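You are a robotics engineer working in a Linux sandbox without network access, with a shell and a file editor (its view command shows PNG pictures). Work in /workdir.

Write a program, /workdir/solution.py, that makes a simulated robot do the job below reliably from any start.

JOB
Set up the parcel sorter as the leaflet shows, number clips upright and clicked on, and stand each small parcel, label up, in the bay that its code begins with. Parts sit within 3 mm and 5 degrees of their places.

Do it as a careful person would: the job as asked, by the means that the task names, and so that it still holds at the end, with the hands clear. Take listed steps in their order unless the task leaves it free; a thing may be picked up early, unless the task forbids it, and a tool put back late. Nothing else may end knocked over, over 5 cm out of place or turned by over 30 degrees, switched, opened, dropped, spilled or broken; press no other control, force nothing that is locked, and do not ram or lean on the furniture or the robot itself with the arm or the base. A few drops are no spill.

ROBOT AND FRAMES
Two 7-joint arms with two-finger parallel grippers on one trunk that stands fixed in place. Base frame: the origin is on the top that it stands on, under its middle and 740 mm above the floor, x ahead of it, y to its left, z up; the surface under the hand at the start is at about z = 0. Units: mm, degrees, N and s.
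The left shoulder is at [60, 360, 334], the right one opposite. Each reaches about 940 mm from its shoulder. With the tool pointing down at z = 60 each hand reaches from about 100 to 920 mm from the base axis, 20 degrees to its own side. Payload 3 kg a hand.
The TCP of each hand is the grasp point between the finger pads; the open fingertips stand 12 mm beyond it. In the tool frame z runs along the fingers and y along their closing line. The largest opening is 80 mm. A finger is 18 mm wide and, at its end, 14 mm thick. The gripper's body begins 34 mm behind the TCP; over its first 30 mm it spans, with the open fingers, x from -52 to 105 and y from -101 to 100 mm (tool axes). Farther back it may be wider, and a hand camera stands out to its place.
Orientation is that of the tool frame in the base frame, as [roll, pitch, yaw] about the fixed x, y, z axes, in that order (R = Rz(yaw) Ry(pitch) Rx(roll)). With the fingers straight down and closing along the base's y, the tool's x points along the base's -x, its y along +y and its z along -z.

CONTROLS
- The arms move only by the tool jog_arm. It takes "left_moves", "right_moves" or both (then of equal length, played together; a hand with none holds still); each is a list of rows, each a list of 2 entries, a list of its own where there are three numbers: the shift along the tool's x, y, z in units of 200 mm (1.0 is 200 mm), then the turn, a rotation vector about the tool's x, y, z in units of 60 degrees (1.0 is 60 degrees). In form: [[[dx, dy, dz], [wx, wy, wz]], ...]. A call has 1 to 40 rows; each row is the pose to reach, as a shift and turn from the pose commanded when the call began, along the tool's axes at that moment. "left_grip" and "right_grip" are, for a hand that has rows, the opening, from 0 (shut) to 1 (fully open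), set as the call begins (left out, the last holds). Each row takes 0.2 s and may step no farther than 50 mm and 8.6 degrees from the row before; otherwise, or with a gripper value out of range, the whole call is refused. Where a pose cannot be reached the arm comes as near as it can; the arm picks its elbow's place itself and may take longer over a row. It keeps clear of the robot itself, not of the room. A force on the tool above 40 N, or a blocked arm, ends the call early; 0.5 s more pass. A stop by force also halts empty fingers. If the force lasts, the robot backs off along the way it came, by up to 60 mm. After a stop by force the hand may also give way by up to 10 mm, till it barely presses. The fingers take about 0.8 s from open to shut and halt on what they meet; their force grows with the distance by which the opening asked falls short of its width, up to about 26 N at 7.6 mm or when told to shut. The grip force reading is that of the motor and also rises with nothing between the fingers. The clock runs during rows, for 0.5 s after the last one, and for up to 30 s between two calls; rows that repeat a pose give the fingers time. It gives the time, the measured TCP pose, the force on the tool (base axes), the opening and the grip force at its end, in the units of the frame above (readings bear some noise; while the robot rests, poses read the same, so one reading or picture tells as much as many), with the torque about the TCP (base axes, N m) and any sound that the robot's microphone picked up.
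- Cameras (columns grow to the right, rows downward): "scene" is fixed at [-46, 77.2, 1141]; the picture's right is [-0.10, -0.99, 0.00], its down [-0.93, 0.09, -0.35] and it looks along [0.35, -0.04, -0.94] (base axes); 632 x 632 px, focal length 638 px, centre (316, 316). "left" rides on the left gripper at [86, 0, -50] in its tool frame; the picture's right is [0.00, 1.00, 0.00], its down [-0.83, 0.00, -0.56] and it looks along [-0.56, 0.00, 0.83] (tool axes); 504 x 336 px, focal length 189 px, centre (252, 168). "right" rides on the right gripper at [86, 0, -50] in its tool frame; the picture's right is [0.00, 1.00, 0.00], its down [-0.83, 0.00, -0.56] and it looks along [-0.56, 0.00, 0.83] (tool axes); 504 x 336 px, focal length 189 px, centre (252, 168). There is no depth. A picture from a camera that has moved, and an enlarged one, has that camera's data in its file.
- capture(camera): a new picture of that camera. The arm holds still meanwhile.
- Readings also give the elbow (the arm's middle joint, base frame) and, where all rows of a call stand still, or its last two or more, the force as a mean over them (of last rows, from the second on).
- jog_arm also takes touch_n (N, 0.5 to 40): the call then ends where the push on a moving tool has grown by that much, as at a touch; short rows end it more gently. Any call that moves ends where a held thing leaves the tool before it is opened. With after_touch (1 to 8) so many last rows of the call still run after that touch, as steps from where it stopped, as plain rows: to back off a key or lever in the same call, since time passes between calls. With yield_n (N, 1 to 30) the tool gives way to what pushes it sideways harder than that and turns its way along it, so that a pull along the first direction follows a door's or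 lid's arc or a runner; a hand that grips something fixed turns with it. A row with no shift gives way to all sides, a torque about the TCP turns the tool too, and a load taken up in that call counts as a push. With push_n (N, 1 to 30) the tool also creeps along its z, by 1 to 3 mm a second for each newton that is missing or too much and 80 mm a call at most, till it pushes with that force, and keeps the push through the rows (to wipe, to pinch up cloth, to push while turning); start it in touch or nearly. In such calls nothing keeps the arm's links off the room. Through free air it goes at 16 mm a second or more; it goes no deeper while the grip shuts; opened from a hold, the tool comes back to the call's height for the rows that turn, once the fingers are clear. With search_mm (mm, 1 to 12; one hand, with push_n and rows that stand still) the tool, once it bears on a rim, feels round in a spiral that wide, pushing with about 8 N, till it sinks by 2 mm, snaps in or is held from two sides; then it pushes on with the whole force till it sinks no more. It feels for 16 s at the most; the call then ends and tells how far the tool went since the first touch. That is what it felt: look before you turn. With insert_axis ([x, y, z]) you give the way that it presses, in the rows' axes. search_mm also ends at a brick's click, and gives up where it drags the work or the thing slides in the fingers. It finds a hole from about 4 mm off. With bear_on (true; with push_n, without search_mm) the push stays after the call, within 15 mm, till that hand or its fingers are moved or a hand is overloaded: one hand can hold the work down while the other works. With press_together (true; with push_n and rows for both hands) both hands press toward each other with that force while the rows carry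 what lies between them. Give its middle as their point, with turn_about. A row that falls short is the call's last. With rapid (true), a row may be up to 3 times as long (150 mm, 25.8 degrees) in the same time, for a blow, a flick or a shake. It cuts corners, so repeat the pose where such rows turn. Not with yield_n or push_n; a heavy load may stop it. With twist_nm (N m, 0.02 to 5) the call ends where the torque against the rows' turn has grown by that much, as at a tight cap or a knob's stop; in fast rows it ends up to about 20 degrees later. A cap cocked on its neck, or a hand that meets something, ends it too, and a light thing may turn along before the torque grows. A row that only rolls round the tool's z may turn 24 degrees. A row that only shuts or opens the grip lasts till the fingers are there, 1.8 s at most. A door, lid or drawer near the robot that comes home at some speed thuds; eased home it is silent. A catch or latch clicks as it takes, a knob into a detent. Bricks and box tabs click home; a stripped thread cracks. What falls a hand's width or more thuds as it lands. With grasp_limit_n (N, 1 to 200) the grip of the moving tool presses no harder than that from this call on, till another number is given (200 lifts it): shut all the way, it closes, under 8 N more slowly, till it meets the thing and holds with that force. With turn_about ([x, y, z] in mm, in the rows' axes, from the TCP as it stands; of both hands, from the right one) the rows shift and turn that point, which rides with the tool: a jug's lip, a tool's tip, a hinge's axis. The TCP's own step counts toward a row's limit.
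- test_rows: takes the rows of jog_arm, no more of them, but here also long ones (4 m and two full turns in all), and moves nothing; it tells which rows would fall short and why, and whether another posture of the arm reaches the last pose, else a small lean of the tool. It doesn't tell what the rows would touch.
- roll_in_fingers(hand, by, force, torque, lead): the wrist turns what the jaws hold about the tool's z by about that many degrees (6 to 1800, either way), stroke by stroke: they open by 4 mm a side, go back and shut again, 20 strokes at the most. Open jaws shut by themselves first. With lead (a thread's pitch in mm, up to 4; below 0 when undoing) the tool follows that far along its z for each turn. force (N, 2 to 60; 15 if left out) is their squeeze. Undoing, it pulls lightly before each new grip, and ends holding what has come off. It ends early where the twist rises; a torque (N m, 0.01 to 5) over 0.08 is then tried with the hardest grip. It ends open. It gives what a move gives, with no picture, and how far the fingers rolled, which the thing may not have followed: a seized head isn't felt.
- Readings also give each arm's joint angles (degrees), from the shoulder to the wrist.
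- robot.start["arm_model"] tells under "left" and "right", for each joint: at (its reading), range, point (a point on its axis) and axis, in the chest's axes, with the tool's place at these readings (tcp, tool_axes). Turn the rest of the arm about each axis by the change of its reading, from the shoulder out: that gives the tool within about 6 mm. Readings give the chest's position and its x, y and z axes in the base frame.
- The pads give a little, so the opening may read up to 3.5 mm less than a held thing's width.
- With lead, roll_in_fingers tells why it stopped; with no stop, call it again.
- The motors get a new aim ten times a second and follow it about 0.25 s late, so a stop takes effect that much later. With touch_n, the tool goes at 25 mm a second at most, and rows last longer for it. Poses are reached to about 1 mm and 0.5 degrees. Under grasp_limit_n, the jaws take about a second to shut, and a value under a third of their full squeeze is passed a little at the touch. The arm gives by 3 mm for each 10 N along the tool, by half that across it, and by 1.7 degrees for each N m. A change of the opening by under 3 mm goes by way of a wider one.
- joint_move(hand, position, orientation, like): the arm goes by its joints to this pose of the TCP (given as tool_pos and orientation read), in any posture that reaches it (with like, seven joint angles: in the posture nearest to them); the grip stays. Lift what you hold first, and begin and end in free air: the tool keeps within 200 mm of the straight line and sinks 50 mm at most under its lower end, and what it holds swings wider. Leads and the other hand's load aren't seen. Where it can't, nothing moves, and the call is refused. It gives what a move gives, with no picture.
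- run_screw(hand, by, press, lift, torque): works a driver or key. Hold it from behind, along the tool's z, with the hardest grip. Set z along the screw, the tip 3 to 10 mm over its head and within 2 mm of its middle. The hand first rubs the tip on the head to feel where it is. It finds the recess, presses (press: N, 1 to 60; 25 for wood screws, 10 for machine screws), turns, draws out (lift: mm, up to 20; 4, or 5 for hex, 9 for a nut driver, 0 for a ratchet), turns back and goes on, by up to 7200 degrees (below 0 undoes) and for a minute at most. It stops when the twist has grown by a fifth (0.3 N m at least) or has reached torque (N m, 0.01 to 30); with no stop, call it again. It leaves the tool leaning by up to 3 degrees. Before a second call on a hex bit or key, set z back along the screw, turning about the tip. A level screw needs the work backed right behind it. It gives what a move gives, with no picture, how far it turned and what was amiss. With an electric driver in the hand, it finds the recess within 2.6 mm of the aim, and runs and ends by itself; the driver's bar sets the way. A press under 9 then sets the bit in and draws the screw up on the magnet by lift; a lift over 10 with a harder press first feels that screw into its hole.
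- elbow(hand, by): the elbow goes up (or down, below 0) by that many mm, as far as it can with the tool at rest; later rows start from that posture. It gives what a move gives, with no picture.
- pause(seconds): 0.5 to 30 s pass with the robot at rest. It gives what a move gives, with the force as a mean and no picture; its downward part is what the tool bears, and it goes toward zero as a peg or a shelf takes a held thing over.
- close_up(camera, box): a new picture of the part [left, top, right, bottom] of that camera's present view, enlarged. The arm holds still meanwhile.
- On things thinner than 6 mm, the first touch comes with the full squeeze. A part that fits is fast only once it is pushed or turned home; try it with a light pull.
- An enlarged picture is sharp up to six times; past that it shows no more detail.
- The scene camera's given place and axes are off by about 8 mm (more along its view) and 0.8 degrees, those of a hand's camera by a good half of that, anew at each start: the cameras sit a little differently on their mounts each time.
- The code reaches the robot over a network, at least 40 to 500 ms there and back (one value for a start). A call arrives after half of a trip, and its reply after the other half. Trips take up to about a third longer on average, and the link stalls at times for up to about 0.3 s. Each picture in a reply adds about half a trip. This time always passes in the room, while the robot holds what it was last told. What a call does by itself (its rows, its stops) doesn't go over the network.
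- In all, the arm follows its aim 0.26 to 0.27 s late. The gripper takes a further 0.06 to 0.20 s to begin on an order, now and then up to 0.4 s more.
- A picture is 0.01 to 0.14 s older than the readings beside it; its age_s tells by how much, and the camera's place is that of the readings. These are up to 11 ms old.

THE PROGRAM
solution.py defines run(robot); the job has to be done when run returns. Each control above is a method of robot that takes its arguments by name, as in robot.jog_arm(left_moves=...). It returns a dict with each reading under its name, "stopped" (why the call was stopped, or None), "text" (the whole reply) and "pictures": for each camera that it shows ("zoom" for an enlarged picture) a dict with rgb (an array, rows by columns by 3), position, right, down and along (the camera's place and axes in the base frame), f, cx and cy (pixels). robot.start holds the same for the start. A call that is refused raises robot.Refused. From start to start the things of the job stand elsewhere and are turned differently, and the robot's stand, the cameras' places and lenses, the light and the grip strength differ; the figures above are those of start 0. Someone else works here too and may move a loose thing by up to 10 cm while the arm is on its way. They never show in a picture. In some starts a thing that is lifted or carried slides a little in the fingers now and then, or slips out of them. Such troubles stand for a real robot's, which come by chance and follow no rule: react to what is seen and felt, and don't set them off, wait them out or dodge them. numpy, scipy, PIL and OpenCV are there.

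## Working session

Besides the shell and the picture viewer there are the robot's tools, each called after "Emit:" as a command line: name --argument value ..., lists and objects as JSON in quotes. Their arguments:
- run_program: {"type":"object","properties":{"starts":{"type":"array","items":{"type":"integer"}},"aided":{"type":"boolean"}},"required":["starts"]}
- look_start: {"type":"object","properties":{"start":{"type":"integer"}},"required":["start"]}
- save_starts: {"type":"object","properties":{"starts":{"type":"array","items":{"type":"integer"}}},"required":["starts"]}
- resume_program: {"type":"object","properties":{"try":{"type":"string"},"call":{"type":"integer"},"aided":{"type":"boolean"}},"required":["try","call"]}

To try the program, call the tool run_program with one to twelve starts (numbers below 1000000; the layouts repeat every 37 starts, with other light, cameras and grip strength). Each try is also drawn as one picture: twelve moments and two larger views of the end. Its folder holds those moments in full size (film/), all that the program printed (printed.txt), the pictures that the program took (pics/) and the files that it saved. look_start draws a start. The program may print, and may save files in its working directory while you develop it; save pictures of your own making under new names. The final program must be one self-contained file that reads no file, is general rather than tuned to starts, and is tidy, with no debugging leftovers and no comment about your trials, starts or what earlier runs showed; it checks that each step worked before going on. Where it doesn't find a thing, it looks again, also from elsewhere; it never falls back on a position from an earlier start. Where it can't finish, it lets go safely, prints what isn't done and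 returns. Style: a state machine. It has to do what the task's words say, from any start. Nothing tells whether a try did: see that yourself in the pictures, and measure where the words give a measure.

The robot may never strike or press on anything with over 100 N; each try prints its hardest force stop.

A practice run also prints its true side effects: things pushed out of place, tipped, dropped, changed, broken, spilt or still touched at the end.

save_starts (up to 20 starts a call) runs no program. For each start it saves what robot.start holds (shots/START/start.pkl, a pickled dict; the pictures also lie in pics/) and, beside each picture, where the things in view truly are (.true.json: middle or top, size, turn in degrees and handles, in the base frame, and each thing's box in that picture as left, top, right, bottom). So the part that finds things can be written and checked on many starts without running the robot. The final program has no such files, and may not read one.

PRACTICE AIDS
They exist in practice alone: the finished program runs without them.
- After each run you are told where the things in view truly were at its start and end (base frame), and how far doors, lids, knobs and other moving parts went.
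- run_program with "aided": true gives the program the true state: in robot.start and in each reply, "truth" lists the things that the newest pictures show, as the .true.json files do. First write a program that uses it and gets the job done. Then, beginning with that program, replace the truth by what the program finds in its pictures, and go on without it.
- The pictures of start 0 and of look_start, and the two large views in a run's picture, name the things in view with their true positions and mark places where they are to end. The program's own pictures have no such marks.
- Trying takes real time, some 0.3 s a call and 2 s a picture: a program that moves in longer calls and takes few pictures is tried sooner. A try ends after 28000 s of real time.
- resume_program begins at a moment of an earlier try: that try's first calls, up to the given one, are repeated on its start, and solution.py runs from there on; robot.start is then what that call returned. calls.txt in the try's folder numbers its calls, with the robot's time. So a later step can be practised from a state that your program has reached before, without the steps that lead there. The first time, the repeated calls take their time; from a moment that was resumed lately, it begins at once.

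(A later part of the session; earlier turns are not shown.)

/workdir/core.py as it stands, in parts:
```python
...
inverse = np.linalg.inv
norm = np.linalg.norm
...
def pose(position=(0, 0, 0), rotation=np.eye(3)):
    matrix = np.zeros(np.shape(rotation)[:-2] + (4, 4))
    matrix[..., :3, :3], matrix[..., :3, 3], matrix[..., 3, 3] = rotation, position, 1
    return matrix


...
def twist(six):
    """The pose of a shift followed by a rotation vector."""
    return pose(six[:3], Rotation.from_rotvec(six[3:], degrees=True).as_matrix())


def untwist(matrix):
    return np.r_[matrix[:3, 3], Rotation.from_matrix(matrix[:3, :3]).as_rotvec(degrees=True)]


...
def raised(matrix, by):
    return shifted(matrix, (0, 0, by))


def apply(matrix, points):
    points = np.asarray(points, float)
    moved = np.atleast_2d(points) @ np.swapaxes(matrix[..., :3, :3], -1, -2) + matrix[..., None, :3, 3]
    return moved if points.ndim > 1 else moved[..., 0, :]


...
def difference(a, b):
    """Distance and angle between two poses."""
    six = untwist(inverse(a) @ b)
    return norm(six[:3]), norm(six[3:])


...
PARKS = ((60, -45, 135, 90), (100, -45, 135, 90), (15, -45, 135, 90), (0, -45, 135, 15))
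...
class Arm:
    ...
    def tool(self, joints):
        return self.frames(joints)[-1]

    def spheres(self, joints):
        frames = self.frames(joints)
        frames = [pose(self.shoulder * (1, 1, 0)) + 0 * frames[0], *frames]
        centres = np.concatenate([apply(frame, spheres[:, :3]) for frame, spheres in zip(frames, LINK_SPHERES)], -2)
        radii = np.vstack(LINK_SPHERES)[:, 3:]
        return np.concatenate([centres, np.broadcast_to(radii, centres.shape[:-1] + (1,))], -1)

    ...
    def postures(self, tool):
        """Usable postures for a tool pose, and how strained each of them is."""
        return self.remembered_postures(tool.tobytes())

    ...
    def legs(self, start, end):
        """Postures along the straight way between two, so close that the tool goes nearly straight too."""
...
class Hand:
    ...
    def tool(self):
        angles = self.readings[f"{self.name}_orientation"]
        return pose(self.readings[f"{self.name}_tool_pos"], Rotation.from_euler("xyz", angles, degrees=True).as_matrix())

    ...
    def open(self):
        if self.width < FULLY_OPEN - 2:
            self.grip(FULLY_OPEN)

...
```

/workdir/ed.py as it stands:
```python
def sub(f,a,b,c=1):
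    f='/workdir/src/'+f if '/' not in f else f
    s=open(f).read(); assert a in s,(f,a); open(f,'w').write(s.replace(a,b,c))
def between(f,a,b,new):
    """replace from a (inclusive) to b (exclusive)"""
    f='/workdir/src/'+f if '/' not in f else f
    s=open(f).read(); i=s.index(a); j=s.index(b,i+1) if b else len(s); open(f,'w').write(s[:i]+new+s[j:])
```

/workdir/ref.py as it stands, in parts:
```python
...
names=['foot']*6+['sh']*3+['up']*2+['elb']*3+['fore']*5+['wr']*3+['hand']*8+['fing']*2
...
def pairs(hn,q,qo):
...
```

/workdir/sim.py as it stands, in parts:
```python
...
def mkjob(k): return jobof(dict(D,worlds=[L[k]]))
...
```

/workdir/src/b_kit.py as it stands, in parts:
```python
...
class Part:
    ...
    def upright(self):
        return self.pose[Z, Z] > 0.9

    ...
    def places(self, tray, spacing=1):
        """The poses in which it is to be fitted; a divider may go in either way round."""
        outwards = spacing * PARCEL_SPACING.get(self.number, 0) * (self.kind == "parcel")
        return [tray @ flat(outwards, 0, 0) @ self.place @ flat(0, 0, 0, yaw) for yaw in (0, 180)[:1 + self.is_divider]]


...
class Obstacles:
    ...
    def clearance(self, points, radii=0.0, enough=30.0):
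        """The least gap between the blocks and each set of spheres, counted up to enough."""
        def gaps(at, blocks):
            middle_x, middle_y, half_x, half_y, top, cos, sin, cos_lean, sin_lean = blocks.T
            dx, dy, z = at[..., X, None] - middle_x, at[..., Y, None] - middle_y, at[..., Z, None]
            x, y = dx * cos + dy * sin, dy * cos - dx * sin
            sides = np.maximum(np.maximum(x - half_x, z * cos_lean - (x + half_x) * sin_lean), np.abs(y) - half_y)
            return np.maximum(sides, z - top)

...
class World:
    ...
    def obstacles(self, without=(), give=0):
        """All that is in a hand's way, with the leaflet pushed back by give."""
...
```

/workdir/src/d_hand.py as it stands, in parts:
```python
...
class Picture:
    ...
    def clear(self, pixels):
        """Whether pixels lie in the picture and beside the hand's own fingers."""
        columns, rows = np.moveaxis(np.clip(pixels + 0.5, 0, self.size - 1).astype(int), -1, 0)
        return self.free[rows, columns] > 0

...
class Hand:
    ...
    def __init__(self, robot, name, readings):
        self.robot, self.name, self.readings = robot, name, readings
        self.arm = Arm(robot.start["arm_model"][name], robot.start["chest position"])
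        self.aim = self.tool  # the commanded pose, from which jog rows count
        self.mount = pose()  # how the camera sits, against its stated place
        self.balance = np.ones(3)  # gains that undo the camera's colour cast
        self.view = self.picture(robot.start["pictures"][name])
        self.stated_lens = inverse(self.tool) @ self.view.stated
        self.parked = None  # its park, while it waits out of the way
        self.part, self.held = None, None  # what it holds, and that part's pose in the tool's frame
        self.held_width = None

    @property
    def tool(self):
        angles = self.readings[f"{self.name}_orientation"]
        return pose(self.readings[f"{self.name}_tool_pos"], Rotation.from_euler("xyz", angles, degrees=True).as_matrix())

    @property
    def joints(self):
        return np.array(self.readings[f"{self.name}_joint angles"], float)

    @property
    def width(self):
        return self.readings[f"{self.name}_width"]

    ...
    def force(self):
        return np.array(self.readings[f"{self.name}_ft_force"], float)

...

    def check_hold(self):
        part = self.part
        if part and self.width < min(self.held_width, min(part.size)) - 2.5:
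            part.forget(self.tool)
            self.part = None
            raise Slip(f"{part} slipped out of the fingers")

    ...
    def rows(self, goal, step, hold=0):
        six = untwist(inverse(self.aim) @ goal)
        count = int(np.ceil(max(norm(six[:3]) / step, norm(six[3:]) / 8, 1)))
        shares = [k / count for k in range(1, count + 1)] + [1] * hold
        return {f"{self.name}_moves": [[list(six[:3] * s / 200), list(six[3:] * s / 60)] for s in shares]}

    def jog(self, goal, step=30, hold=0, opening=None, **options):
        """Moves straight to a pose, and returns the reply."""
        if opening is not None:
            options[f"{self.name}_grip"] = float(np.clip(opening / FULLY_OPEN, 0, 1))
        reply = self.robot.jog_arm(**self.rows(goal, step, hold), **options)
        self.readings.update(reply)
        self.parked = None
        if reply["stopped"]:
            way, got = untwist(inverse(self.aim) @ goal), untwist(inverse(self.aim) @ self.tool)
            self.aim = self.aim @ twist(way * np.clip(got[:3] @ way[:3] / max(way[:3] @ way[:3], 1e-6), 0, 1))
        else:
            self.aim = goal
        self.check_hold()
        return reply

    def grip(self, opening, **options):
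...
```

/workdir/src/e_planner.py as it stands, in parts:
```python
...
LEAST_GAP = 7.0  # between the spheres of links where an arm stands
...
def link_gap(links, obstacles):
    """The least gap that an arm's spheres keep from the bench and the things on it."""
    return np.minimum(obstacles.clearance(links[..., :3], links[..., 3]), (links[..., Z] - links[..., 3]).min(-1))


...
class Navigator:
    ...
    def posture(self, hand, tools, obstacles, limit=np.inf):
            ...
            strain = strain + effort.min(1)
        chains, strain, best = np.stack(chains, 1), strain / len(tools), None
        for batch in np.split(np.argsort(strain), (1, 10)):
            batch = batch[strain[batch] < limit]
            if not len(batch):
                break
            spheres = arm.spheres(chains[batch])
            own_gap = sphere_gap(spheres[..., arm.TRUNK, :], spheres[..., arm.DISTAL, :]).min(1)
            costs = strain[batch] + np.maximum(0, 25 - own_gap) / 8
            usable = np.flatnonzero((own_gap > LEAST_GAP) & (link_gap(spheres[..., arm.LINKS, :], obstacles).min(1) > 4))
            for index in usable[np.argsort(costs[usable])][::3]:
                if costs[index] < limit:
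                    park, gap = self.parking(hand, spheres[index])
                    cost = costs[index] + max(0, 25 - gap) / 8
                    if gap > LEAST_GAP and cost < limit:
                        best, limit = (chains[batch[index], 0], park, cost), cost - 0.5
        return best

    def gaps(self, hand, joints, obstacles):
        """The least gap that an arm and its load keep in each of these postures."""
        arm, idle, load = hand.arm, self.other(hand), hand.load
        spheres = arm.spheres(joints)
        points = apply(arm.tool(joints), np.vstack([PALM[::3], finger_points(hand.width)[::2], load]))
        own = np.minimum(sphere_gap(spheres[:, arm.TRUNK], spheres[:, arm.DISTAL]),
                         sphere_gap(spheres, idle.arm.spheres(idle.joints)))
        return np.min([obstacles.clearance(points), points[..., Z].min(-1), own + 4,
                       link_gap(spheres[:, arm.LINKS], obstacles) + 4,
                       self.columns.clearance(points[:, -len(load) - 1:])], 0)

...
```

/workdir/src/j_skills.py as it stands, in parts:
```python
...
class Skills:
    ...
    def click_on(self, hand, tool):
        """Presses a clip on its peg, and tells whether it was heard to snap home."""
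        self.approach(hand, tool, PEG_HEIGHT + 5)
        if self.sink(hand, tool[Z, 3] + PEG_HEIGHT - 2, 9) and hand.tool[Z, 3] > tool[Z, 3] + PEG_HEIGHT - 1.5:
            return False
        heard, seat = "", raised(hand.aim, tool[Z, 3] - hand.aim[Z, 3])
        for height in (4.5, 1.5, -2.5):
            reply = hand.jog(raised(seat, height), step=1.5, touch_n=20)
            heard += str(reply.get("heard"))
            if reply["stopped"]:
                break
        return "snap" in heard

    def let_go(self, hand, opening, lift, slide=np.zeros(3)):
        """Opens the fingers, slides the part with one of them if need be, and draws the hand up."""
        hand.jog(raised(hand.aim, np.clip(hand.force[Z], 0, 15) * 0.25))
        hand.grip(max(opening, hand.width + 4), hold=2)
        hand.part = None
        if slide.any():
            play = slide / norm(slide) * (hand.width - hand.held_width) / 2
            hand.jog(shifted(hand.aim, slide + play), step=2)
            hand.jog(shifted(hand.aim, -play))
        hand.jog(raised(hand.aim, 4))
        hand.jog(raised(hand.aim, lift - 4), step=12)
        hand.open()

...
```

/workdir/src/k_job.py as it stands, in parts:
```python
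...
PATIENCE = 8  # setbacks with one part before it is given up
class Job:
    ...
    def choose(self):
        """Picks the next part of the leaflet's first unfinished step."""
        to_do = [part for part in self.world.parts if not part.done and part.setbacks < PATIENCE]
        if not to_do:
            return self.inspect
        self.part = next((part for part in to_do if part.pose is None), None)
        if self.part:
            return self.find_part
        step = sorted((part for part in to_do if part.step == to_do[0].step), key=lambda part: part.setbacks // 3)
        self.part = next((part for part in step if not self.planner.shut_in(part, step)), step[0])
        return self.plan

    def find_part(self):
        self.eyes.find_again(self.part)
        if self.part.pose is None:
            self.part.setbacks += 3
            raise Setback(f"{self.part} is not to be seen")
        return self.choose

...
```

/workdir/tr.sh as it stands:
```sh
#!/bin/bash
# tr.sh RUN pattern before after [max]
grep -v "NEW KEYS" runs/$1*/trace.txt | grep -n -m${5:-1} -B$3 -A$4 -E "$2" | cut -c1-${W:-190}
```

```bash
cd /workdir && cat data.py | head -50; cat > t.py <<'E'
from sim import *
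job=mkjob(3); W=job.world; h=job.hands[0]
for p in W.parts:
    if p.is_divider or p.kind=='clip' and p.number<6: p.pose=p.places(W.tray)[0]
ob=W.obstacles(); a=np.array([-26,24,85,159,126,-30,-71.]); b=np.array([-4,5,15,151,7,38,17.])
J=np.linspace(a,b,11); g=job.mover.navigator.gaps(h,J,ob)
for q,x in zip(J,g): print(q,h.arm.tool(q)[:3,3],h.arm.tool(q)[:3,2].round(2),round(x,1))
q=np.array([-15,15,55,156,81,-2,-36.]); print(h.arm.tool(q)[:3,3],job.mover.navigator.gaps(h,q[None],ob)); print(h.arm.legs(a,b))
E
python t.py
```

```text
from core import *
import pickle,glob,types
np.set_printoptions(precision=2,suppress=True,linewidth=170)
def runs(pat='runs/012_*'): 
    for d in sorted(glob.glob(pat)): yield d,pickle.load(open(d+'/log.pkl','rb'))
def named(D,n): return [t for t in D['truth'] if t['name']==n]
def tpose(t): return flat(*t['centre'],t['yaw'])
def rect(pic,T,w,h,k):
    g=np.stack(np.meshgrid(np.arange(-w/2,w/2,k),-np.arange(-h/2,h/2,k),[0]),-1)[:,:,0]
    uv=pic.project(g@T[:3,:3].T+T[:3,3]).astype(np.float32); return cv2.remap(pic.rgb,uv[...,0],uv[...,1],cv2.INTER_CUBIC)
def mk(p,mount=np.eye(4),bal=(1,1,1)):
    f=apply(p['tool'],finger_points(p['width'])); return Picture(p,types.SimpleNamespace(mount=mount,balance=bal),(f[::2],f[1::2]))
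def draw(pic,E,at,col=(255,0,255),im=None):
    im=np.clip(pic.rgb*(.6+.4*pic.free[...,None]),0,255).astype(np.uint8).copy() if im is None else im
    for u,v in pic.project(apply(at,E.facing(pic,at)[1])):
        if 0<=u<im.shape[1]-1 and 0<=v<im.shape[0]-1: im[int(v+.5),int(u+.5)]=col
    return im
def load(run):
    d=glob.glob('/workdir/runs/*'+run)[-1] if not run.startswith('runs') else run
    return pickle.load(open(d+'/log.pkl','rb'))
def pic(D,i):
    q=dict(D['pics'][i]); q['rgb']=cv2.imdecode(q['rgb'],1); p=mk(q,q['mount'],q['balance']); p.q=q; return p
class Fake:
    def __init__(s,D):
        s.start=dict(D['start']); s.start['pictures']=pickle.load(open('/workdir/shots/0/start.pkl','rb'))['pictures']
        z=pickle.load(open('/workdir/shots/0/start.pkl','rb'))
        for k in z:
            if k.startswith(('left_','right_')): s.start[k]=z[k]
def jobof(D,w=0):
    job=Job(Fake(D)); W=job.world; W.tray,W.leaflet,P=D['worlds'][w]; W.surveyed=True
    for p,a in zip(W.parts,P): p.pose=a
    return job
[-26.  24.  85. 159. 126. -30. -71.] [234.18 185.39 104.58] [-0. -0. -1.] 30.0
[-23.8  22.1  78.  158.2 114.1 -23.2 -62.2] [278.99 171.9   90.29] [ 0.06 -0.1  -0.99] 30.0
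[-21.6  20.2  71.  157.4 102.2 -16.4 -53.4] [319.24 160.67  81.81] [ 0.1  -0.18 -0.98] 30.0
[-19.4  18.3  64.  156.6  90.3  -9.6 -44.6] [353.65 152.67  77.97] [ 0.11 -0.26 -0.96] 17.4
[-17.2  16.4  57.  155.8  78.4  -2.8 -35.8] [381.47 149.02  77.46] [ 0.1  -0.31 -0.95] 16.3
[-15.   14.5  50.  155.   66.5   4.  -27. ] [402.53 150.92  79.09] [ 0.06 -0.34 -0.94] 15.4
[-12.8  12.6  43.  154.2  54.6  10.8 -18.2] [417.17 159.55  81.93] [ 0.01 -0.34 -0.94] 17.0
[-10.6  10.7  36.  153.4  42.7  17.6  -9.4] [426.11 175.91  85.53] [-0.06 -0.32 -0.95] 25.9
[ -8.4   8.8  29.  152.6  30.8  24.4  -0.6] [430.32 200.72  89.93] [-0.12 -0.26 -0.96] 29.7
[ -6.2   6.9  22.  151.8  18.9  31.2   8.2] [430.82 234.27  95.68] [-0.19 -0.17 -0.97] 30.0
[ -4.   5.  15. 151.   7.  38.  17.] [428.47 276.34 103.73] [-0.25 -0.05 -0.97] 30.0
[379.29 153.31  77.93] [16.75]
[array([-15. ,  14.5,  50. , 155. ,  66.5,   4. , -27. ]), array([ -4.,   5.,  15., 151.,   7.,  38.,  17.])]
```

```bash
cd /workdir && cat > e.py <<'E'
from ed import *
sub('e_planner.py','''        return np.min([obstacles.clearance(points), points[..., Z].min(-1), own + 4,
''','''        # In a fast move the gripper strays from its way, so its gaps count for less.
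        return np.min([0.55 * obstacles.clearance(points), 0.55 * points[..., Z].min(-1), own + 4,
''')
sub('d_hand.py','''        self.held_width = None

''','''        self.held_width = None
        self.pops = []  # where it was when a clip was heard to come loose

''')
sub('d_hand.py','''    def check_hold(self):
        part = self.part
''','''    def take_note(self, reply):
        """Keeps a move's readings, and notices a clip coming loose or a part falling out of the fingers."""
        self.readings.update(reply)
        if "pop" in str(reply.get("heard")):
            self.pops.append(self.tool)
        part = self.part
''')
sub('d_hand.py','''        reply = self.robot.jog_arm(**self.rows(goal, step, hold), **options)
        self.readings.update(reply)
        self.parked = None
        if reply["stopped"]:
            way, got = untwist(inverse(self.aim) @ goal), untwist(inverse(self.aim) @ self.tool)
            self.aim = self.aim @ twist(way * np.clip(got[:3] @ way[:3] / max(way[:3] @ way[:3], 1e-6), 0, 1))
        else:
            self.aim = goal
        self.check_hold()
        return reply
''','''        reply = self.robot.jog_arm(**self.rows(goal, step, hold), **options)
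        start, self.aim, self.parked = self.aim, goal, None
        if reply["stopped"]:
            way, got = untwist(inverse(start) @ goal), apply(inverse(start), reply[f"{self.name}_tool_pos"])
            self.aim = start @ twist(way * np.clip(got @ way[:3] / max(way[:3] @ way[:3], 1e-6), 0, 1))
        self.take_note(reply)
        return reply
''')
sub('d_hand.py','''            self.readings.update(reply)
            self.aim, self.parked = self.tool if reply["stopped"] else goal, None
            self.check_hold()
''','''            self.aim, self.parked = self.tool_in(reply) if reply["stopped"] else goal, None
            self.take_note(reply)
''')
sub('d_hand.py','''    @property
    def tool(self):
        angles = self.readings[f"{self.name}_orientation"]
        return pose(self.readings[f"{self.name}_tool_pos"], Rotation.from_euler("xyz", angles, degrees=True).as_matrix())
''','''    def tool_in(self, readings):
        rotation = Rotation.from_euler("xyz", readings[f"{self.name}_orientation"], degrees=True)
        return pose(readings[f"{self.name}_tool_pos"], rotation.as_matrix())

    @property
    def tool(self):
        return self.tool_in(self.readings)
''')
sub('d_hand.py','''way, got = untwist(inverse(start) @ goal), apply(inverse(start), reply[f"{self.name}_tool_pos"])''','''way, got = untwist(inverse(start) @ goal), (inverse(start) @ self.tool_in(reply))[:3, 3]''')
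sub('j_skills.py','''        heard, seat = "", raised''','''        hand.pops.clear()
        heard, seat = "", raised''')
sub('j_skills.py','''        hand.jog(raised(hand.aim, np.clip(hand.force[Z], 0, 15) * 0.25))
''','''        kept = 8 * (hand.part.kind == "clip")  # a clip stays pressed down, or the fingers might lift it again
        hand.jog(raised(hand.aim, np.clip(hand.force[Z] - kept, 0, 15) * 0.25))
''')
sub('k_job.py','''        to_do = [part for part in self.world.parts if not part.done and part.setbacks < PATIENCE]
''','''        self.heed_pops()
        to_do = [part for part in self.world.parts if not part.done and part.setbacks < PATIENCE]
''')
sub('k_job.py','''    def find_part(self):''','''    def heed_pops(self):
        """A clip that was heard to come loose has to be put on again."""
        for hand, clip in itertools.product(self.hands, self.world.parts):
            if clip.kind == "clip" and clip.done and any(difference(clip.pose, at)[0] < 90 for at in hand.pops):
                print(f"Setback: {clip} may have come loose.")
                clip.done = False
        for hand in self.hands:
            hand.pops.clear()

    def find_part(self):''')
E
python e.py && python build.py dev_log.py; cat ref.py; for s in 149 156 160; do W=210 ./tr.sh 031_start$s "no clear way" 8 0 | cut -c1-210; done
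```

```text
from data import *
import re,sys
D=load('016_start125'); job=jobof(D); H={h.name:h for h in job.hands}
names=['foot']*6+['sh']*3+['up']*2+['elb']*3+['fore']*5+['wr']*3+['hand']*8+['fing']*2
num=r'-?\d+\.?\d*'
def pairs(hn,q,qo):
    a=H[hn].arm; o=H['left' if hn=='right' else 'right'].arm
    s=a.spheres(q); t=o.spheres(qo)
    g=lambda s,t:norm(s[:,None,:3]-t[None,:,:3],axis=-1)-s[:,None,3]-t[None,:,3]
    G=g(s,t); i,j=np.unravel_index(G.argmin(),G.shape); out='other %s%d-%s%d %.0f'%(names[i],i,names[j],j,G.min())
    G=g(s[14:],s[:11]); i,j=np.unravel_index(G.argmin(),G.shape); out+=' | own %s%d-%s%d %.0f'%(names[i+14],i+14,names[j],j,G.min())
    m=Obstacles()
    for b in MAST_BLOCKS: m.add(pose(),*b)
    c=m.clearance(s[:,None,:3],s[:,None,3],enough=200); out+=' | mast %s%d %.0f'%(names[c.argmin()],c.argmin(),c.min())
    return out+' | z %.0f'%a.tool(q)[2,3]+' %s'%a.tool(q)[:2,3].round()
if __name__=='__main__':
  seen=[]
  for d in sorted(sum((glob.glob('runs/%s*/trace.txt'%a) for a in sys.argv[1:]),[])):
    for l in open(d):
        if 'REFUSED' in l and 'array' in l:
            hn=re.search(r'moved (\w+)',l); 
            if not hn: print(l); continue
            hn=hn.group(1); v=np.array(re.findall(num,l.split('moved')[1]),float).reshape(3,7)
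            q,cur,oth=v[0],v[1 if hn=='left' else 2],v[2 if hn=='left' else 1]
            if np.abs(q-cur).max()<9 and not any(hn==h and np.abs(q-p).max()<9 for h,p in seen):
                seen.append((hn,q)); print(d[13:17],hn[0],q.astype(int),oth[:2].astype(int),pairs(hn,q,oth),'  FROM',pairs(hn,cur,oth).split(' | z')[0].replace('other','').replace('own','').replace('mast',''))
138-WINDING 2 [71. 56.  1. 63. -0. 61. 72.] [74. 57. -3. 62.  3. 61. 71.] cpu0.0
139-  #120 joint_move REFUSED it found no way there; nothing moved right [74. 57. -3. 62.  3. 61. 71.] [array([-15., -45.,  -0., 135.,  -0.,  90.,   0.]), array([71., 57.,  1., 62., -0., 61., 73.])]
140-  #121 t183 joint r [296.  376.2 113.9] w 79.6 F [-0.3  0.1  0.5] M [-1  3 -2]    [72 57  1 62  0 61 73]
141-  #122 joint_move REFUSED it found no way there; nothing moved right [74. 57. -3. 62.  3. 61. 71.] [array([-15., -45.,  -0., 135.,  -0.,  90.,   0.]), array([72., 57.,  1., 62., -0., 61., 73.])]
142-  #123 t184 joint r [296.2 376.1 113.8] w 79.6 F [ 0.2 -0.7 -0.6] M [-2 -1  3]    [72 57  1 62  0 61 73]
143-  #124 joint_move REFUSED it found no way there; nothing moved right [74. 57. -3. 62.  3. 61. 71.] [array([-15., -45.,  -0., 135.,  -0.,  90.,   0.]), array([72., 57.,  1., 62., -0., 61., 73.])]
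144-  #125 t185 joint r [296.2 376.1 113.8] w 79.6 F [ 0.   0.2 -0.1] M [ 3  1 -2]    [72 57  1 62  0 61 73]
145-  #126 joint_move REFUSED it found no way there; nothing moved right [74. 57. -3. 62.  3. 61. 71.] [array([-15., -45.,  -0., 135.,  -0.,  90.,   0.]), array([72., 57.,  1., 62., -0., 61., 73.])]
146:take SETBACK there is no clear way for the right arm
148-WINDING 2 [71. 56.  1. 63. -0. 61. 72.] [74. 57. -3. 62.  3. 61. 71.] cpu0.0
149-  #130 joint_move REFUSED it found no way there; nothing moved right [74. 57. -3. 62.  3. 61. 71.] [array([-15., -45.,  -0., 135.,  -0.,  90.,   0.]), array([72., 57.,  1., 62., -0., 61., 72.])]
150-  #131 t181 joint r [295.3 376.5 116.1] w 79.8 F [0.7 0.6 0.2] M [0 0 3]    [72 57  1 62  0 61 72]
151-  #132 joint_move REFUSED it found no way there; nothing moved right [74. 57. -3. 62.  3. 61. 71.] [array([-15., -45.,  -0., 135.,  -0.,  90.,   0.]), array([72., 57.,  1., 62., -0., 61., 72.])]
152-  #133 t182 joint r [295.4 376.2 115.3] w 79.8 F [-0.9  0.1 -0.4] M [ 1 -3  3]    [72 57  1 62  0 61 72]
153-  #134 joint_move REFUSED it found no way there; nothing moved right [74. 57. -3. 62.  3. 61. 71.] [array([-15., -45.,  -0., 135.,  -0.,  90.,   0.]), array([72., 57.,  1., 62., -0., 61., 72.])]
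154-  #135 t183 joint r [295.4 376.2 115.5] w 79.8 F [-0.4 -0.4  0. ] M [-1 -3 -1]    [72 57  1 62  0 61 72]
155-  #136 joint_move REFUSED it found no way there; nothing moved right [74. 57. -3. 62.  3. 61. 71.] [array([-15., -45.,  -0., 135.,  -0.,  90.,   0.]), array([72., 57.,  1., 62., -0., 61., 72.])]
156:take SETBACK there is no clear way for the right arm
142-WINDING 2 [71. 56.  1. 63. -0. 61. 72.] [74. 57. -3. 62.  3. 61. 71.] cpu0.0
143-  #124 joint_move REFUSED it found no way there; nothing moved right [74. 57. -3. 62.  3. 61. 71.] [array([-15., -45.,  -0., 135.,  -0.,  90.,   0.]), array([71., 57.,  1., 63., -0., 61., 72.])]
144-  #125 t245 joint r [296.9 374.8 114.4] w 79.8 F [-0.3 -0.4  0.7] M [ 4 -1  0]    [71 57  1 63  0 61 72]
145-  #126 joint_move REFUSED it found no way there; nothing moved right [74. 57. -3. 62.  3. 61. 71.] [array([-15., -45.,  -0., 135.,  -0.,  90.,   0.]), array([71., 57.,  1., 63., -0., 61., 72.])]
146-  #127 t247 joint r [296.9 374.8 114.4] w 79.8 F [-0.2  0.8 -0.7] M [ 0 -1  1]    [71 57  1 63  0 61 72]
147-  #128 joint_move REFUSED it found no way there; nothing moved right [74. 57. -3. 62.  3. 61. 71.] [array([-15., -45.,  -0., 135.,  -0.,  90.,   0.]), array([71., 57.,  1., 63., -0., 61., 72.])]
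148-  #129 t248 joint r [296.9 374.8 114.4] w 79.8 F [0.4 0.5 0. ] M [1 1 5]    [71 57  1 63  0 61 72]
149-  #130 joint_move REFUSED it found no way there; nothing moved right [74. 57. -3. 62.  3. 61. 71.] [array([-15., -45.,  -0., 135.,  -0.,  90.,   0.]), array([71., 57.,  1., 63., -0., 61., 72.])]
150:take SETBACK there is no clear way for the right arm
```

```bash
cd /workdir && sed -i "s/^names=.*/names=['foot']*5+['sh']*3+['up']*2+['elb']*3+['fore']*5+['wr']*3+['hand']*11/; s/g(s\[14:\],s\[:11\])/g(s[16:],s[:10])/; s/names\[i+14\],i+14/names[i+16],i+16/" ref.py && python ref.py 031 | cut -c1-200; W=200 ./tr.sh 031_start158 "does not reach" 7 0 2
```

```text
t148 l [-26 -45  -1 135  -1  49   1] [70 41] other sh5-fore17 3 | own wr18-up8 261 | mast elb10 160 | z 600 [434. 554.]   FROM  sh5-fore17 7 |  wr18-up8 261 |  elb10 169
t148 l [-20 -45   0 135   0  40   0] [70 46] other sh5-fore17 13 | own wr18-up8 261 | mast elb10 172 | z 633 [468. 509.]   FROM  sh5-fore17 21 |  wr18-up8 261 |  sh5 181
t148 l [ 103  -35  -66  166  -84   35 -149] [-60 -45] other hand28-sh7 280 | own fore16-sh7 24 | mast hand27 96 | z 175 [302.  88.]   FROM  hand28-sh7 284 |  fore16-sh7 28 |  hand27 95
t148 r [-20 -45   0 135   0  41   0] [65 48] other sh7-fore16 -1 | own wr18-up8 261 | mast elb11 172 | z 629 [ 467. -508.]   FROM  sh7-fore16 6 |  wr18-up8 261 |  sh7 180
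t149 r [74 57 -3 62  3 61 71] [-15 -45] other fore17-sh6 18 | own wr18-up9 422 | mast elb11 11 | z 116 [297. 377.]   FROM  wr19-hand30 17 |  wr18-up9 421 |  elb11 39
t149 l [-20 -45   0 135   0  90   0] [72 57] other sh5-fore17 8 | own hand28-up8 199 | mast elb10 172 | z 491 [348. 465.]   FROM  sh6-fore17 15 |  hand28-up8 199 |  sh5 181
t149 r [-32 -45   0 135   0  55   0] [68 45] other sh7-fore16 -3 | own wr18-up8 261 | mast elb11 146 | z 579 [ 407. -577.]   FROM  sh7-fore16 5 |  wr18-up8 261 |  elb11 158
t150 l [-43 -45   0 135   0  90   0] [68 44] other sh5-fore17 7 | own hand28-up8 199 | mast elb10 128 | z 491 [284. 569.]   FROM  sh5-fore17 11 |  hand28-up8 199 |  elb10 136
t155 l [-65 -45   0 135   0  90   0] [42 42] other sh5-fore17 4 | own hand28-up8 199 | mast elb10 109 | z 491 [190. 638.]   FROM  sh5-fore17 9 |  hand28-up8 199 |  elb10 108
t155 l [-62 -40   1 118   1 102  -1] [42 42] other sh5-fore17 2 | own hand28-up8 239 | mast elb10 131 | z 583 [213. 626.]   FROM  sh5-fore17 8 |  hand28-up8 239 |  elb10 133
t158 l [ 40  27  40 128 -58  35  95] [ -1 -45] other hand24-foot2 11 | own fore16-up8 253 | mast fore16 7 | z 107 [ 158. -181.]   FROM  wr19-sh7 16 |  fore16-up8 261 |  fore16 11
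t160 r [-35 -44  -1 131  -2  64   1] [64 30] other sh7-hand28 5 | own hand28-up8 275 | mast elb11 145 | z 583 [ 377. -598.]   FROM  sh7-hand28 8 |  wr18-up8 269 |  elb11 154
777-  #598 t906 joint l [ 123.7 -165.4  145.8] w 79.4 F [-0.5 -0.2 -0.3] M [ 0  3 -3]    [ 79  18   2 124  13  50  37]
778-  #599 pic89 close_up
779-confirm left parcel 5 -> True cpu0.1
780-    truth small parcel [148.0, -183.0, 29.0] -33.0 0 err [0.3 0.1 0. ] off place [ 238.5 -127.4   -5.8]
781-  #600 t908 jog_a l [ 123.3 -166.4  146.2] w 68.5 F [-0.3 -0.5  0.4] M [-2 -1  0] {'left_grip': 0.8625}   
782-  #601 t910 jog_a l [ 123.2 -165.8  113.7] w 68.5 F [ 0.7  0.  -1. ] M [0 0 0] {'touch_n': 5}   
783-  #602 t911 jog_a l [ 123.2 -165.8  113.8] w 68.5 F [ 1.5  0.9 -0.3] M [ 3 -1  2] {'touch_n': 5}   
784:take SETBACK the left arm does not reach parcel 5
785:PRINT Setback: the left arm does not reach parcel 5.
```

```bash
cd /workdir && sed -n '770,777p' runs/031_start158/trace.txt | cut -c1-220; cat > t.py <<'E'
from ref import *
def top(hn,q,qo):
    a=H[hn].arm; o=H['left' if hn=='right' else 'right'].arm
    s=a.spheres(np.array(q,float)); t=o.spheres(np.array(qo,float))
    G=norm(s[:,None,:3]-t[None,:,:3],axis=-1)-s[:,None,3]-t[None,:,3]
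    print([(names[i]+str(i),names[j]+str(j),int(G[i,j])) for i,j in zip(*np.unravel_index(np.argsort(G.ravel())[:5],G.shape))],pairs(hn,np.array(q,float),np.array(qo,float)))
    print('   elbow etc',s[[10,11,12,13]].round().tolist())
top('right',[74,57,-3,62,3,61,71],[-15,-45,0,135,0,90,0]); top('right',[72,57,1,62,0,61,73],[-15,-45,0,135,0,90,0])
a=H['left'].arm; q=np.array([79,18,2,124,13,50,37.]); T=a.tool(q); print(T)
J,s=a.postures(raised(T,113.7-T[2,3])); q2=J[norm(J-q,axis=1).argmin()]; print(q2)
for park in PARKS: top('left',q2,H['right'].arm.upright(*park))
E
python t.py
```

```text
confirm right parcel 4 -> True cpu0.1
    truth small parcel [275.0, 160.0, 40.0] -90.0 0 err [-0.2  0.  -0.2] off place [ 0.5 -0.4  0.2]
plan parcel 5 -> T(parcel 5 left grasp P[-30.   0.  19.][180. -15. 180.] cost 14.1 pick 6.7 open 69 put 0.2 open 59 goal P[ 520. -240.   29.][  0.   0. -90.]) cpu11.7
  #594 t894 joint r [ 540.6 -134.9  263.1] w 79.9 F [ 0.6  0.6 -0.9] M [1 0 3]    [ 25   2   0 127  -2  51 -16]
  #595 t896 joint r [ 513.1 -497.2  359.5] w 79.9 F [ 0.3  0.3 -0.4] M [ 3 -2  1]    [-19 -14   2 130  -2  64 -10]
  #596 t900 joint r [   6.8 -662.5  491. ] w 79.9 F [-0.4  0.  -0.3] M [-3 -2  2]    [-97 -45  -2 135  -2  90   2]
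  #597 t903 joint l [504.8 260.1 356.3] w 79.4 F [-0.1  1.   0. ] M [ 0 -2  2]    [  9 -14   1 129   7  70  18]
  #598 t906 joint l [ 123.7 -165.4  145.8] w 79.4 F [-0.5 -0.2 -0.3] M [ 0  3 -3]    [ 79  18   2 124  13  50  37]
[('fore17', 'sh6', 18), ('fore17', 'sh5', 18), ('fore15', 'sh5', 27), ('hand28', 'foot2', 40), ('fore17', 'foot4', 42)] other fore17-sh6 18 | own wr18-up9 422 | mast elb11 11 | z 116 [297. 377.]
   elbow etc [[205.0, -81.0, 440.0, 59.0], [94.0, -46.0, 434.0, 59.0], [182.0, 43.0, 461.0, 64.0], [207.0, 116.0, 427.0, 60.0]]
[('fore17', 'sh6', 14), ('fore17', 'sh5', 14), ('fore15', 'sh5', 28), ('hand28', 'foot2', 35), ('fore17', 'foot4', 40)] other fore17-sh6 15 | own wr18-up9 422 | mast elb11 16 | z 116 [289. 379.]
   elbow etc [[210.0, -82.0, 436.0, 59.0], [99.0, -47.0, 438.0, 59.0], [188.0, 41.0, 461.0, 64.0], [211.0, 115.0, 427.0, 60.0]]
[[  -0.8     0.57   -0.21  117.9 ]
 [   0.55    0.82    0.16 -159.96]
 [   0.26    0.01   -0.96  138.43]
 [   0.      0.      0.      1.  ]]
[ 76.97  20.93   4.17 124.12  12.45  46.91  37.  ]
[('wr19', 'sh7', 3), ('wr20', 'sh7', 5), ('hand24', 'foot2', 22), ('fore16', 'up8', 38), ('hand21', 'foot3', 42)] other wr19-sh7 4 | own wr18-up8 300 | mast fore14 5 | z 114 [ 118. -160.]
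   elbow etc [[40.0, 165.0, 601.0, 59.0], [154.0, 183.0, 598.0, 59.0], [114.0, 65.0, 573.0, 64.0], [121.0, 11.0, 509.0, 60.0]]
[('wr19', 'up8', 15), ('hand24', 'foot2', 22), ('fore16', 'up8', 28), ('wr20', 'up8', 31), ('wr19', 'up9', 41)] other wr19-up8 15 | own wr18-up8 300 | mast fore14 5 | z 114 [ 118. -160.]
   elbow etc [[40.0, 165.0, 601.0, 59.0], [154.0, 183.0, 598.0, 59.0], [114.0, 65.0, 573.0, 64.0], [121.0, 11.0, 509.0, 60.0]]
[('wr20', 'sh7', 12), ('wr19', 'sh7', 12), ('fore16', 'sh7', 13), ('hand24', 'foot2', 22), ('hand21', 'sh7', 35)] other wr20-sh7 12 | own wr18-up8 300 | mast fore14 5 | z 114 [ 118. -160.]
   elbow etc [[40.0, 165.0, 601.0, 59.0], [154.0, 183.0, 598.0, 59.0], [114.0, 65.0, 573.0, 64.0], [121.0, 11.0, 509.0, 60.0]]
[('fore16', 'sh7', 13), ('hand24', 'foot2', 22), ('wr20', 'sh7', 28), ('wr19', 'sh7', 29), ('hand21', 'foot3', 42)] other fore16-sh7 14 | own wr18-up8 300 | mast fore14 5 | z 114 [ 118. -160.]
   elbow etc [[40.0, 165.0, 601.0, 59.0], [154.0, 183.0, 598.0, 59.0], [114.0, 65.0, 573.0, 64.0], [121.0, 11.0, 509.0, 60.0]]
```

```bash
cd /workdir && cat > e.py <<'E'
from ed import *
sub('e_planner.py','''            costs = strain[batch] + np.maximum(0, 25 - own_gap) / 8
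            usable = np.flatnonzero((own_gap > LEAST_GAP) & (link_gap(spheres[..., arm.LINKS, :], obstacles).min(1) > 4))
''','''            room_gap = link_gap(spheres[..., arm.LINKS, :], obstacles).min(1)
            costs = strain[batch] + np.maximum(0, 25 - own_gap) / 8 + np.maximum(0, 18 - room_gap) / 4
            usable = np.flatnonzero((own_gap > LEAST_GAP) & (room_gap > LEAST_GAP))
''')
E
python e.py; W=200 ./tr.sh 031_start160 "does not sit" 20 0 | cut -c1-180;  W=200 ./tr.sh 031_start156 "does not go into" 200 0 | grep -E "plan|take|held|truth|jog" | head -60 | tail -42 | cut -c1-170
```

```text
837-    truth small parcel [264.0, -158.0, 29.0] 63.0 0 err [-1.4 -0.4  0.8] TRUE slide [-0.4 -0.3 -0.1] seen [ 0.4  0.2 -0.6 -0.9  0.8 -0.1]
838-  #632 t1290 jog_a l [ 266.6 -153.3  158.1] w 50.7 F [ 0.9  0.3 -0.3] M [ 0 -2 -2]    
839-take T(parcel 5 left grasp P[ 6.   0.  31.5][180. -15. 180.] cost 8.8 pick 4.0 open 69 put 4.1 open 56 goal P[273.9 105.   34.8][  0.   0. -90.]) -> None cpu0.3
840-  #633 t1295 joint l [274.   98.4 158.5] w 50.7 F [-0.3  0.4 -0.5] M [1 1 2]    [ 52 -11   2 158 -12  45 -27]
841-  #634 pic95 close_up
842-held_pose left P[-1.8  0.8 32.3][-179.1   14.1 -179.8] -> P[-0.3  0.2 32.1][-179.    12.5 -180. ] cpu0.1
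843-    truth small parcel [274.0, 104.0, 126.0] -90.0 0 err [0.1 2.5 1.5] TRUE slide [-0.5  0.1 -0.1] seen [ 0.6 -0.6 -0.3 -0.1  1.6 -0.2]
844-  #635 t1297 jog_a l [273.9  98.6 159. ] w 50.7 F [ 0.3 -0.2 -0.4] M [-3 -1  0]    
845-  #636 t1302 jog_a l [273.7  99.1  71.1] w 50.7 F [ 0.4  0.1 -0.8] M [-5  1  1] {'touch_n': 3}   
846-  #637 t1303 jog_a l [273.7  99.2  69.1] w 50.7 F [0.2 0.  0. ] M [ 2  1 -3]    
847-  #638 t1305 jog_a l [273.4  98.4  68.5] w 50.7 F [-0.3  0.9  3.6] M [23 11 -3]    
848-  #639 t1306 jog_a l [273.4  98.4  68.5] w 50.7 F [0.6 0.4 2.4] M [17  9 -2]    
849-  #640 t1308 jog_a l [273.9  98.3  67.5] w 55.5 F [ 0.5 -0.5  0.1] M [ 1 -4  5] {'left_grip': 0.7}   
850-  #641 t1309 jog_a l [273.9  98.4  71.6] w 55.5 F [0.3 0.3 0. ] M [-3  0  3]    
851-  #642 t1312 jog_a l [274.3  97.4 160.3] w 55.5 F [-0.3  0.9  0. ] M [ 1 -4  2]    
852-  #643 t1314 jog_a l [274.3  97.4 159.9] w 79.5 F [ 0.   0.  -0.2] M [ 1 -3 -1] {'left_grip': 1.0}   
853-put  P[273.9 105.   34.8][  0.   0. -90.] True -> None cpu0.2
854-  #644 pic96 close_up
855-confirm left parcel 5 -> True cpu0.1
856-    truth small parcel [274.0, 102.0, 35.0] -90.0 0 err [-0.3  0.8 -0.2] off place [ 3.  -0.9  0.2]
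857:PRINT Setback: parcel 5 does not sit as it should.
447-  #356 t504 jog_a l [387.2 132.5  72.2] w 27.5 F [-0.2  0.5  0.4] M [-2  1 -2] {'touch_n': 3}   
448-  #357 t506 jog_a l [388.  132.8  70.2] w 27.5 F [ 0.2  0.1 -0.6] M [-2 -1  1]    
449-  #358 t507 jog_a l [387.8 133.4  68.3] w 27.5 F [-0.4  0.2  0.5] M [-3 -2 -4]    
450-  #359 t508 jog_a l [388.1 133.   65.2] w 27.5 F [-0.5  0.6  0.8] M [-4  2 -1]    
451-  #360 t509 jog_a l [388.2 132.8  62. ] w 27.5 F [-0.3 -0.1  0. ] M [2 2 3] {'touch_n': 20}   
452-  #361 t510 jog_a l [388.  133.5  59.5] w 27.5 F [0.2 0.1 0.1] M [ 0 -1 -1] {'touch_n': 20}   
453-  #362 t512 jog_a l [387.8 133.2  58.2] w 27.5 F [-1.8 -0.6  8.2] M [ 9  2 -1] {'touch_n': 20}  snap 
454-  #363 t513 jog_a l [387.8 133.2  58.2] w 27.5 F [ 0.  -3.3  1.6] M [2 0 2]    
455-  #364 t514 jog_a l [387.6 134.1  57. ] w 35.3 F [ 0.7 -0.4  0.5] M [-4  0  1] {'left_grip': 0.45}   
456-  #365 t515 jog_a l [387.9 133.   61.8] w 35.3 F [-0.4 -0.1 -0.8] M [-1  3  1]    
457-  #366 t516 jog_a l [386.8 133.5 101.9] w 35.3 F [-0.5  0.   0. ] M [-4  2 -1]    
458-  #367 t518 jog_a l [387.  133.5 101.9] w 79.7 F [ 1.  -0.3 -0.6] M [ 1  3 -1] {'left_grip': 1.0}   
462-    truth number clip [388.0, 133.0, 52.0] -90.0 0 err [-0.2 -0.2  0. ] off place [ 0.2  0.  -0. ]
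463-plan clip 3 -> T(clip 3 left grasp P[0. 0. 6.][180.   0.  90.] cost 1.9 pick 0.0 open 46 put 1.0 open 36 goal P[388.   28.2  52. ][  0.   0. -90.]) cpu0.1
467-    truth number clip [449.0, 372.0, 10.0] 112.0 0 err [ 0.4  0.4 -0. ] off place [-343.8   61.   -42. ]
468-  #371 t525 jog_a l [449.5 372.5 100.3] w 45.3 F [ 0.1 -0.6  0.6] M [2 0 0] {'left_grip': 0.575}   
469-  #372 t529 jog_a l [449.5 372.3  19.4] w 45.3 F [-0.8  0.5  0.2] M [ 2  2 -3] {'touch_n': 5}   
470-  #373 t530 jog_a l [449.7 372.3  16.4] w 45.3 F [ 0.7  0.5 -0.5] M [ 2 -4  3] {'touch_n': 5}   
471-  #374 t532 jog_a l [449.7 372.3  16.4] w 27.8 F [-0.4  0.4 -0.3] M [ 2 -4 -3] {'left_grip': 0.0}   
473-held_pose left P[0.2 0.  6.4][180.   0.  90.] -> P[ 0.1 -0.1  6.4][-179.     0.    89.8] cpu0.0
474-    truth number clip [449.0, 372.0, 10.0] 112.0 0 err [ 0.6  0.2 -0. ] TRUE slide [ 0.6 -0.  -0. ] seen [-0.2 -0.1  0.  -0.   1.  -0.2]
475-  #376 t534 jog_a l [448.3 372.7  99.2] w 27.8 F [-0.1 -0.3  0.2] M [ 2 -4  1]    
476-take T(clip 3 left grasp P[0. 0. 6.][180.   0.  90.] cost 1.9 pick 0.0 open 46 put 1.0 open 36 goal P[388.   28.2  52. ][  0.   0. -90.]) -> None cpu0.1
481-held_pose left P[ 0.1 -0.1  6.4][-179.     0.    89.8] -> P[1.5 0.4 5.7][-178.7    0.2   89.9] cpu0.0
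482-    truth number clip [388.0, 28.0, 97.0] -90.0 0 err [ 1.4 -0.1  0.4] TRUE slide [-0.1  0.3 -0.2] seen [ 1.4  0.4 -0.7 -0.1  0.3  0.1]
483-  #381 t542 jog_a l [387.8  28.2 103.3] w 27.8 F [-0.7 -0.1  0. ] M [-2 -2  5]    
484-  #382 t544 jog_a l [386.7  27.8  72.4] w 27.8 F [ 0.8  0.  -0.7] M [-1 -2  1] {'touch_n': 3}   
485-  #383 t545 jog_a l [387.7  28.2  70.5] w 27.8 F [ 0.2  0.1 -0.4] M [ 3  1 -2]    
486-  #384 t547 jog_a l [387.5  28.4  67.9] w 27.8 F [ 0.  -0.7 -0.7] M [1 2 0]    
487-  #385 t548 jog_a l [387.6  28.3  65.8] w 27.8 F [-0.6 -0.1 -0.4] M [0 4 0]    
488-  #386 t549 jog_a l [387.8  27.8  63.2] w 27.8 F [-0.6 -0.3 -0.1] M [ 0  2 -2] {'touch_n': 20}   
489-  #387 t550 jog_a l [387.4  28.3  59.9] w 27.8 F [ 0.1 -1.2 -0.2] M [1 1 1] {'touch_n': 20}   
490-  #388 t552 jog_a l [387.6  28.   58.7] w 27.8 F [-2.6  1.3  8.6] M [ 2  3 -3] {'touch_n': 20}  snap 
491-  #389 t552 jog_a l [387.6  28.   58.7] w 27.8 F [-1.4  0.1  3. ] M [ 1 -3 -1]    
492-  #390 t554 jog_a l [387.4  28.1  57.7] w 35.5 F [0.4 0.  0.9] M [-1  1  3] {'left_grip': 0.45}   
493-  #391 t555 jog_a l [387.   29.4  61.5] w 35.5 F [-0.3  0.9  0.8] M [-1 -3  1]    
494-  #392 t556 jog_a l [387.   28.  102.9] w 35.5 F [ 0.3 -0.1 -0.4] M [-3  1 -1]    
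495-  #393 t558 jog_a l [387.   27.9 103.3] w 79.2 F [ 0.4 -0.5 -0.4] M [-2 -3 -1] {'left_grip': 1.0}   
499-    truth number clip [388.0, 28.0, 52.0] -90.0 0 err [-0.4  0.2  0. ] off place [0.2 0.  0. ]
500-plan clip 4 -> T(clip 4 right grasp P[0.  0.  8.5][180.  15.  90.] cost 6.1 pick 4.6 open 46 put 1.1 open 36 goal P[233.6 238.2  52. ][  0.   0. -90.]) cpu0.6
508-    truth number clip [99.0, 197.0, 10.0] -119.0 0 err [-0.2  0.3 -0. ] off place [  41.2 -134.6  -42. ]
509-  #401 t571 jog_a r [ 98.7 197.4 102.4] w 45.8 F [0.9 1.1 0.5] M [0 3 0] {'right_grip': 0.575}   
```

```bash
cd /workdir && cat > t.py <<'E'
import re,glob,numpy as np
np.set_printoptions(precision=1,suppress=True,linewidth=200)
num=lambda s:np.array([float(x) for x in re.findall(r'-?\d+\.?\d*',s)])
R={'clip':[],'parcel':[]}
for f in sorted(glob.glob('runs/031*/trace.txt')+glob.glob('runs/02[14]*/trace.txt')):
    first=None; took=False
    for l in open(f):
        if l.startswith('plan'): took=False
        if l.startswith('take T'): took=True
        if 'TRUE slide' in l and 'seen' in l:
            t=num(l.split('TRUE slide')[1].split('seen')[0]); s=num(l.split('seen')[1]); k='clip' if 'clip' in l else 'parcel'
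            if not took: first=t
            else:
                R[k].append(np.r_[t-first,s])
                if np.abs(t-first).max()>1.8 or np.abs(s[[0,2,4]]).max()>1.9: print(f[5:17],k,'true',t-first,'seen',s,l.split(']')[1][:12])
for k in R:
    A=np.array(R[k]); print(k,len(A),'median',np.median(A,0),'p90',np.percentile(np.abs(A),90,axis=0))
E
python t.py
```

```text
021_start111 clip true [ 3.8  0.4 -1.6] seen [ 1.7  0.7 -0.6  0.2  1.2  0.3]  -90.0 0 err
021_start111 clip true [ -56.7 -110.4   55.6] seen [-0.6 -0.1  0.4 -0.3  0.1 -0.1]  -90.0 0 err
021_start111 parcel true [ -85.3 -149.5   95.9] seen [ 0.2  0.4 -0.1  0.1 -0.1  0.1]  -180.0 0 er
021_start111 parcel true [ 0.  -0.5  6.6] seen [-0.8  0.1  6.8 -0.3 -0.4 -0.2]  -90.0 0 err
021_start113 parcel true [ 70.6 -55.2 115. ] seen [ 0.5  0.4 -0.5 -0.1  0.1 -0.1]  0.0 0 err [
021_start127 clip true [-0.3 -0.6 -0.3] seen [-0.5  0.1 -0.7  0.5  2.4 -0.4]  -90.0 3 err
021_start127 clip true [ -75.6 -276.8   66. ] seen [-0.   0.2  0.3 -0.3  0.5 -0.1]  -90.0 0 err
021_start127 parcel true [201.6  55.9 115.2] seen [-0.3  0.1  0.3 -0.1 -0.6  0. ]  180.0 0 err
024_start129 clip true [-20.6  -0.4  82.2] seen [ 0.2  0.6  0.3  0.1 -0.  -0. ]  -90.0 0 err
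024_start129 clip true [-47.4  -0.5  69. ] seen [-1.7  0.1  2.1 -0.7 -0.2 -0.2]  -90.0 0 err
024_start129 clip true [-22.1  -0.4  81.4] seen [-0.   0.3  0.1  0.1 -0.1  0.2]  -90.0 0 err
024_start141 clip true [ 2.9 -0.1 -0.7] seen [ 2.6  0.7 -0.2 -0.   0.4  0.1]  -92.0 0 err
024_start141 clip true [ 2.2 -0.2 -0.2] seen [ 1.4 -0.2 -0.4 -0.5  1.3  0.1]  -93.0 1 err
024_start141 clip true [ 2.4 -0.3 -0.5] seen [ 1.5 -0.1 -0.2 -0.3  1.3  0. ]  -93.0 1 err
024_start141 clip true [ 2.  -0.4 -1.2] seen [ 1.  -0.2 -0.6 -0.3  2.5 -0. ]  -93.0 2 err
024_start141 parcel true [-139.5  201.3  115.6] seen [ 0.6 -0.2 -0.2  0.  -0.9  0. ]  0.0 0 err [
024_start142 parcel true [  38.2 -233.1   87.3] seen [ 0.9 -0.4 -0.1 -0.1  0.7 -0.2]  0.0 0 err [
024_start146 clip true [ 0.2 -0.2 -0.2] seen [-2.5 -0.2  4.2  0.2 10.1 -0.2]  -169.0 0 er
024_start146 clip true [ 0.1  0.3 -0.1] seen [-2.6 -0.2  4.9  0.2 10.2 -0.2]  -169.0 0 er
024_start146 parcel true [-126.9  285.5   69.9] seen [ 0.9  0.8  0.4 -0.1  0.3  0.1]  0.0 0 err [
024_start146 parcel true [-38.1 301.5  78. ] seen [ 0.1  0.3  0.3  0.1  0.  -0.3]  0.0 0 err [
024_start146 parcel true [-0.4 -0.6 -0.1] seen [-0.6  0.1  0.   0.3 -2.   0.2]  -90.0 0 err
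031_start148 clip true [-105.7 -102.    56.2] seen [ 0.1 -0.2 -0.  -0.1  0.3  1.3]  -90.0 0 err
031_start148 parcel true [-101.  -172.7  116.4] seen [ 0.5  0.1  0.4 -0.   0.1 -0. ]  0.0 0 err [
031_start149 parcel true [ 335.1 -229.7  116.4] seen [ 0.6  0.1 -0.  -0.2  0.2 -0.1]  0.0 0 err [
031_start150 parcel true [ 53.9  71.5 115.4] seen [ 0.5  0.4  0.2  0.3  0.3 -0.3]  0.0 0 err [
031_start151 clip true [ 3.2  0.  -1.8] seen [-0.7  0.2  0.6  0.2 -0.6  0.5]  -180.0 0 er
031_start151 clip true [-0.2  0.3  2.6] seen [-0.3 -0.7  3.2  0.2  1.4 -0.1]  0.0 0 err [
031_start151 clip true [ 2.4 -0.2 -0.3] seen [-0.1  0.5  0.2  0.   0.4  0.2]  -90.0 1 err
031_start151 clip true [ 2.5  0.3 -0.5] seen [ 0.6  0.5 -0.1 -0.   0.3 -0. ]  -90.0 1 err
031_start151 parcel true [-29.6 -79.5 106.9] seen [-0.4 -0.2  0.3 -0.3  0.5  0.2]  -162.0 0 er
031_start151 parcel true [ 2.7 -0.2  4. ] seen [0.4 0.1 3.7 0.3 4.1 0.1]  -90.0 4 err
031_start152 parcel true [  6.9  71.1 114.7] seen [ 0.3  0.1 -0.3  0.   0.1  0.2]  0.0 0 err [
031_start154 clip true [ 0.1 -0.1  0.1] seen [-0.3 -0.5  0.7  0.5  2.   0.2]  135.0 0 err
031_start154 parcel true [-85.9 124.9  86.3] seen [ 1.2 -0.1 -0.5  0.   0.2  0.2]  0.0 0 err [
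031_start155 parcel true [369.6  -8.  114.5] seen [-0.4 -0.  -0.1  0.2  0.  -0. ]  0.0 0 err [
031_start156 clip true [0.2 0.  0.1] seen [-2.  -0.3  1.4 -0.1  5.2  0. ]  -90.0 0 err
031_start156 clip true [ 0.4  0.  -1.4] seen [-7.9  0.8  5.6  0.9  8.3  0.6]  -90.0 7 err
031_start156 clip true [ 7.6 -0.4 -6.7] seen [ 1.5  0.4 -0.6  0.6  0.1  0.4]  -90.0 15 er
031_start156 clip true [ 5.4  0.2 -6.3] seen [-0.3 -0.1 -0.   0.7 -0.3  0.6]  -90.0 15 er
031_start156 clip true [ 6.4 -0.1 -5.8] seen [ 2.1 -0.6 -1.5 -0.3 -0.2  0.4]  -119.0 2 er
031_start156 clip true [-51.8  62.1 101.1] seen [-1.4 -0.3  0.5  0.2 -1.4 -0.4]  -90.0 0 err
031_start156 parcel true [114.5  31.9 116. ] seen [ 0.3 -0.3 -0.1 -0.  -0.2  0.2]  0.0 0 err [
031_start158 parcel true [ 86.8 184.9  87.5] seen [ 0.7 -0.5 -0.1  0.1 -0.  -0.2]  0.0 0 err [
031_start160 parcel true [160.3 131.6 115. ] seen [-0.2 -0.4 -0.2 -0.5 -0.4 -0.1]  0.0 0 err [
clip 139 median [ 0.1 -0.1 -0.1  0.1  0.1  0.   0.   0.2  0. ] p90 [2.4 0.7 1.5 1.5 0.7 0.9 0.5 1.4 0.4]
parcel 179 median [ 0.  -0.1  0.1  0.   0.   0.   0.   0.   0. ] p90 [1.3 1.1 4.5 0.8 0.6 0.6 0.4 0.6 0.4]
```

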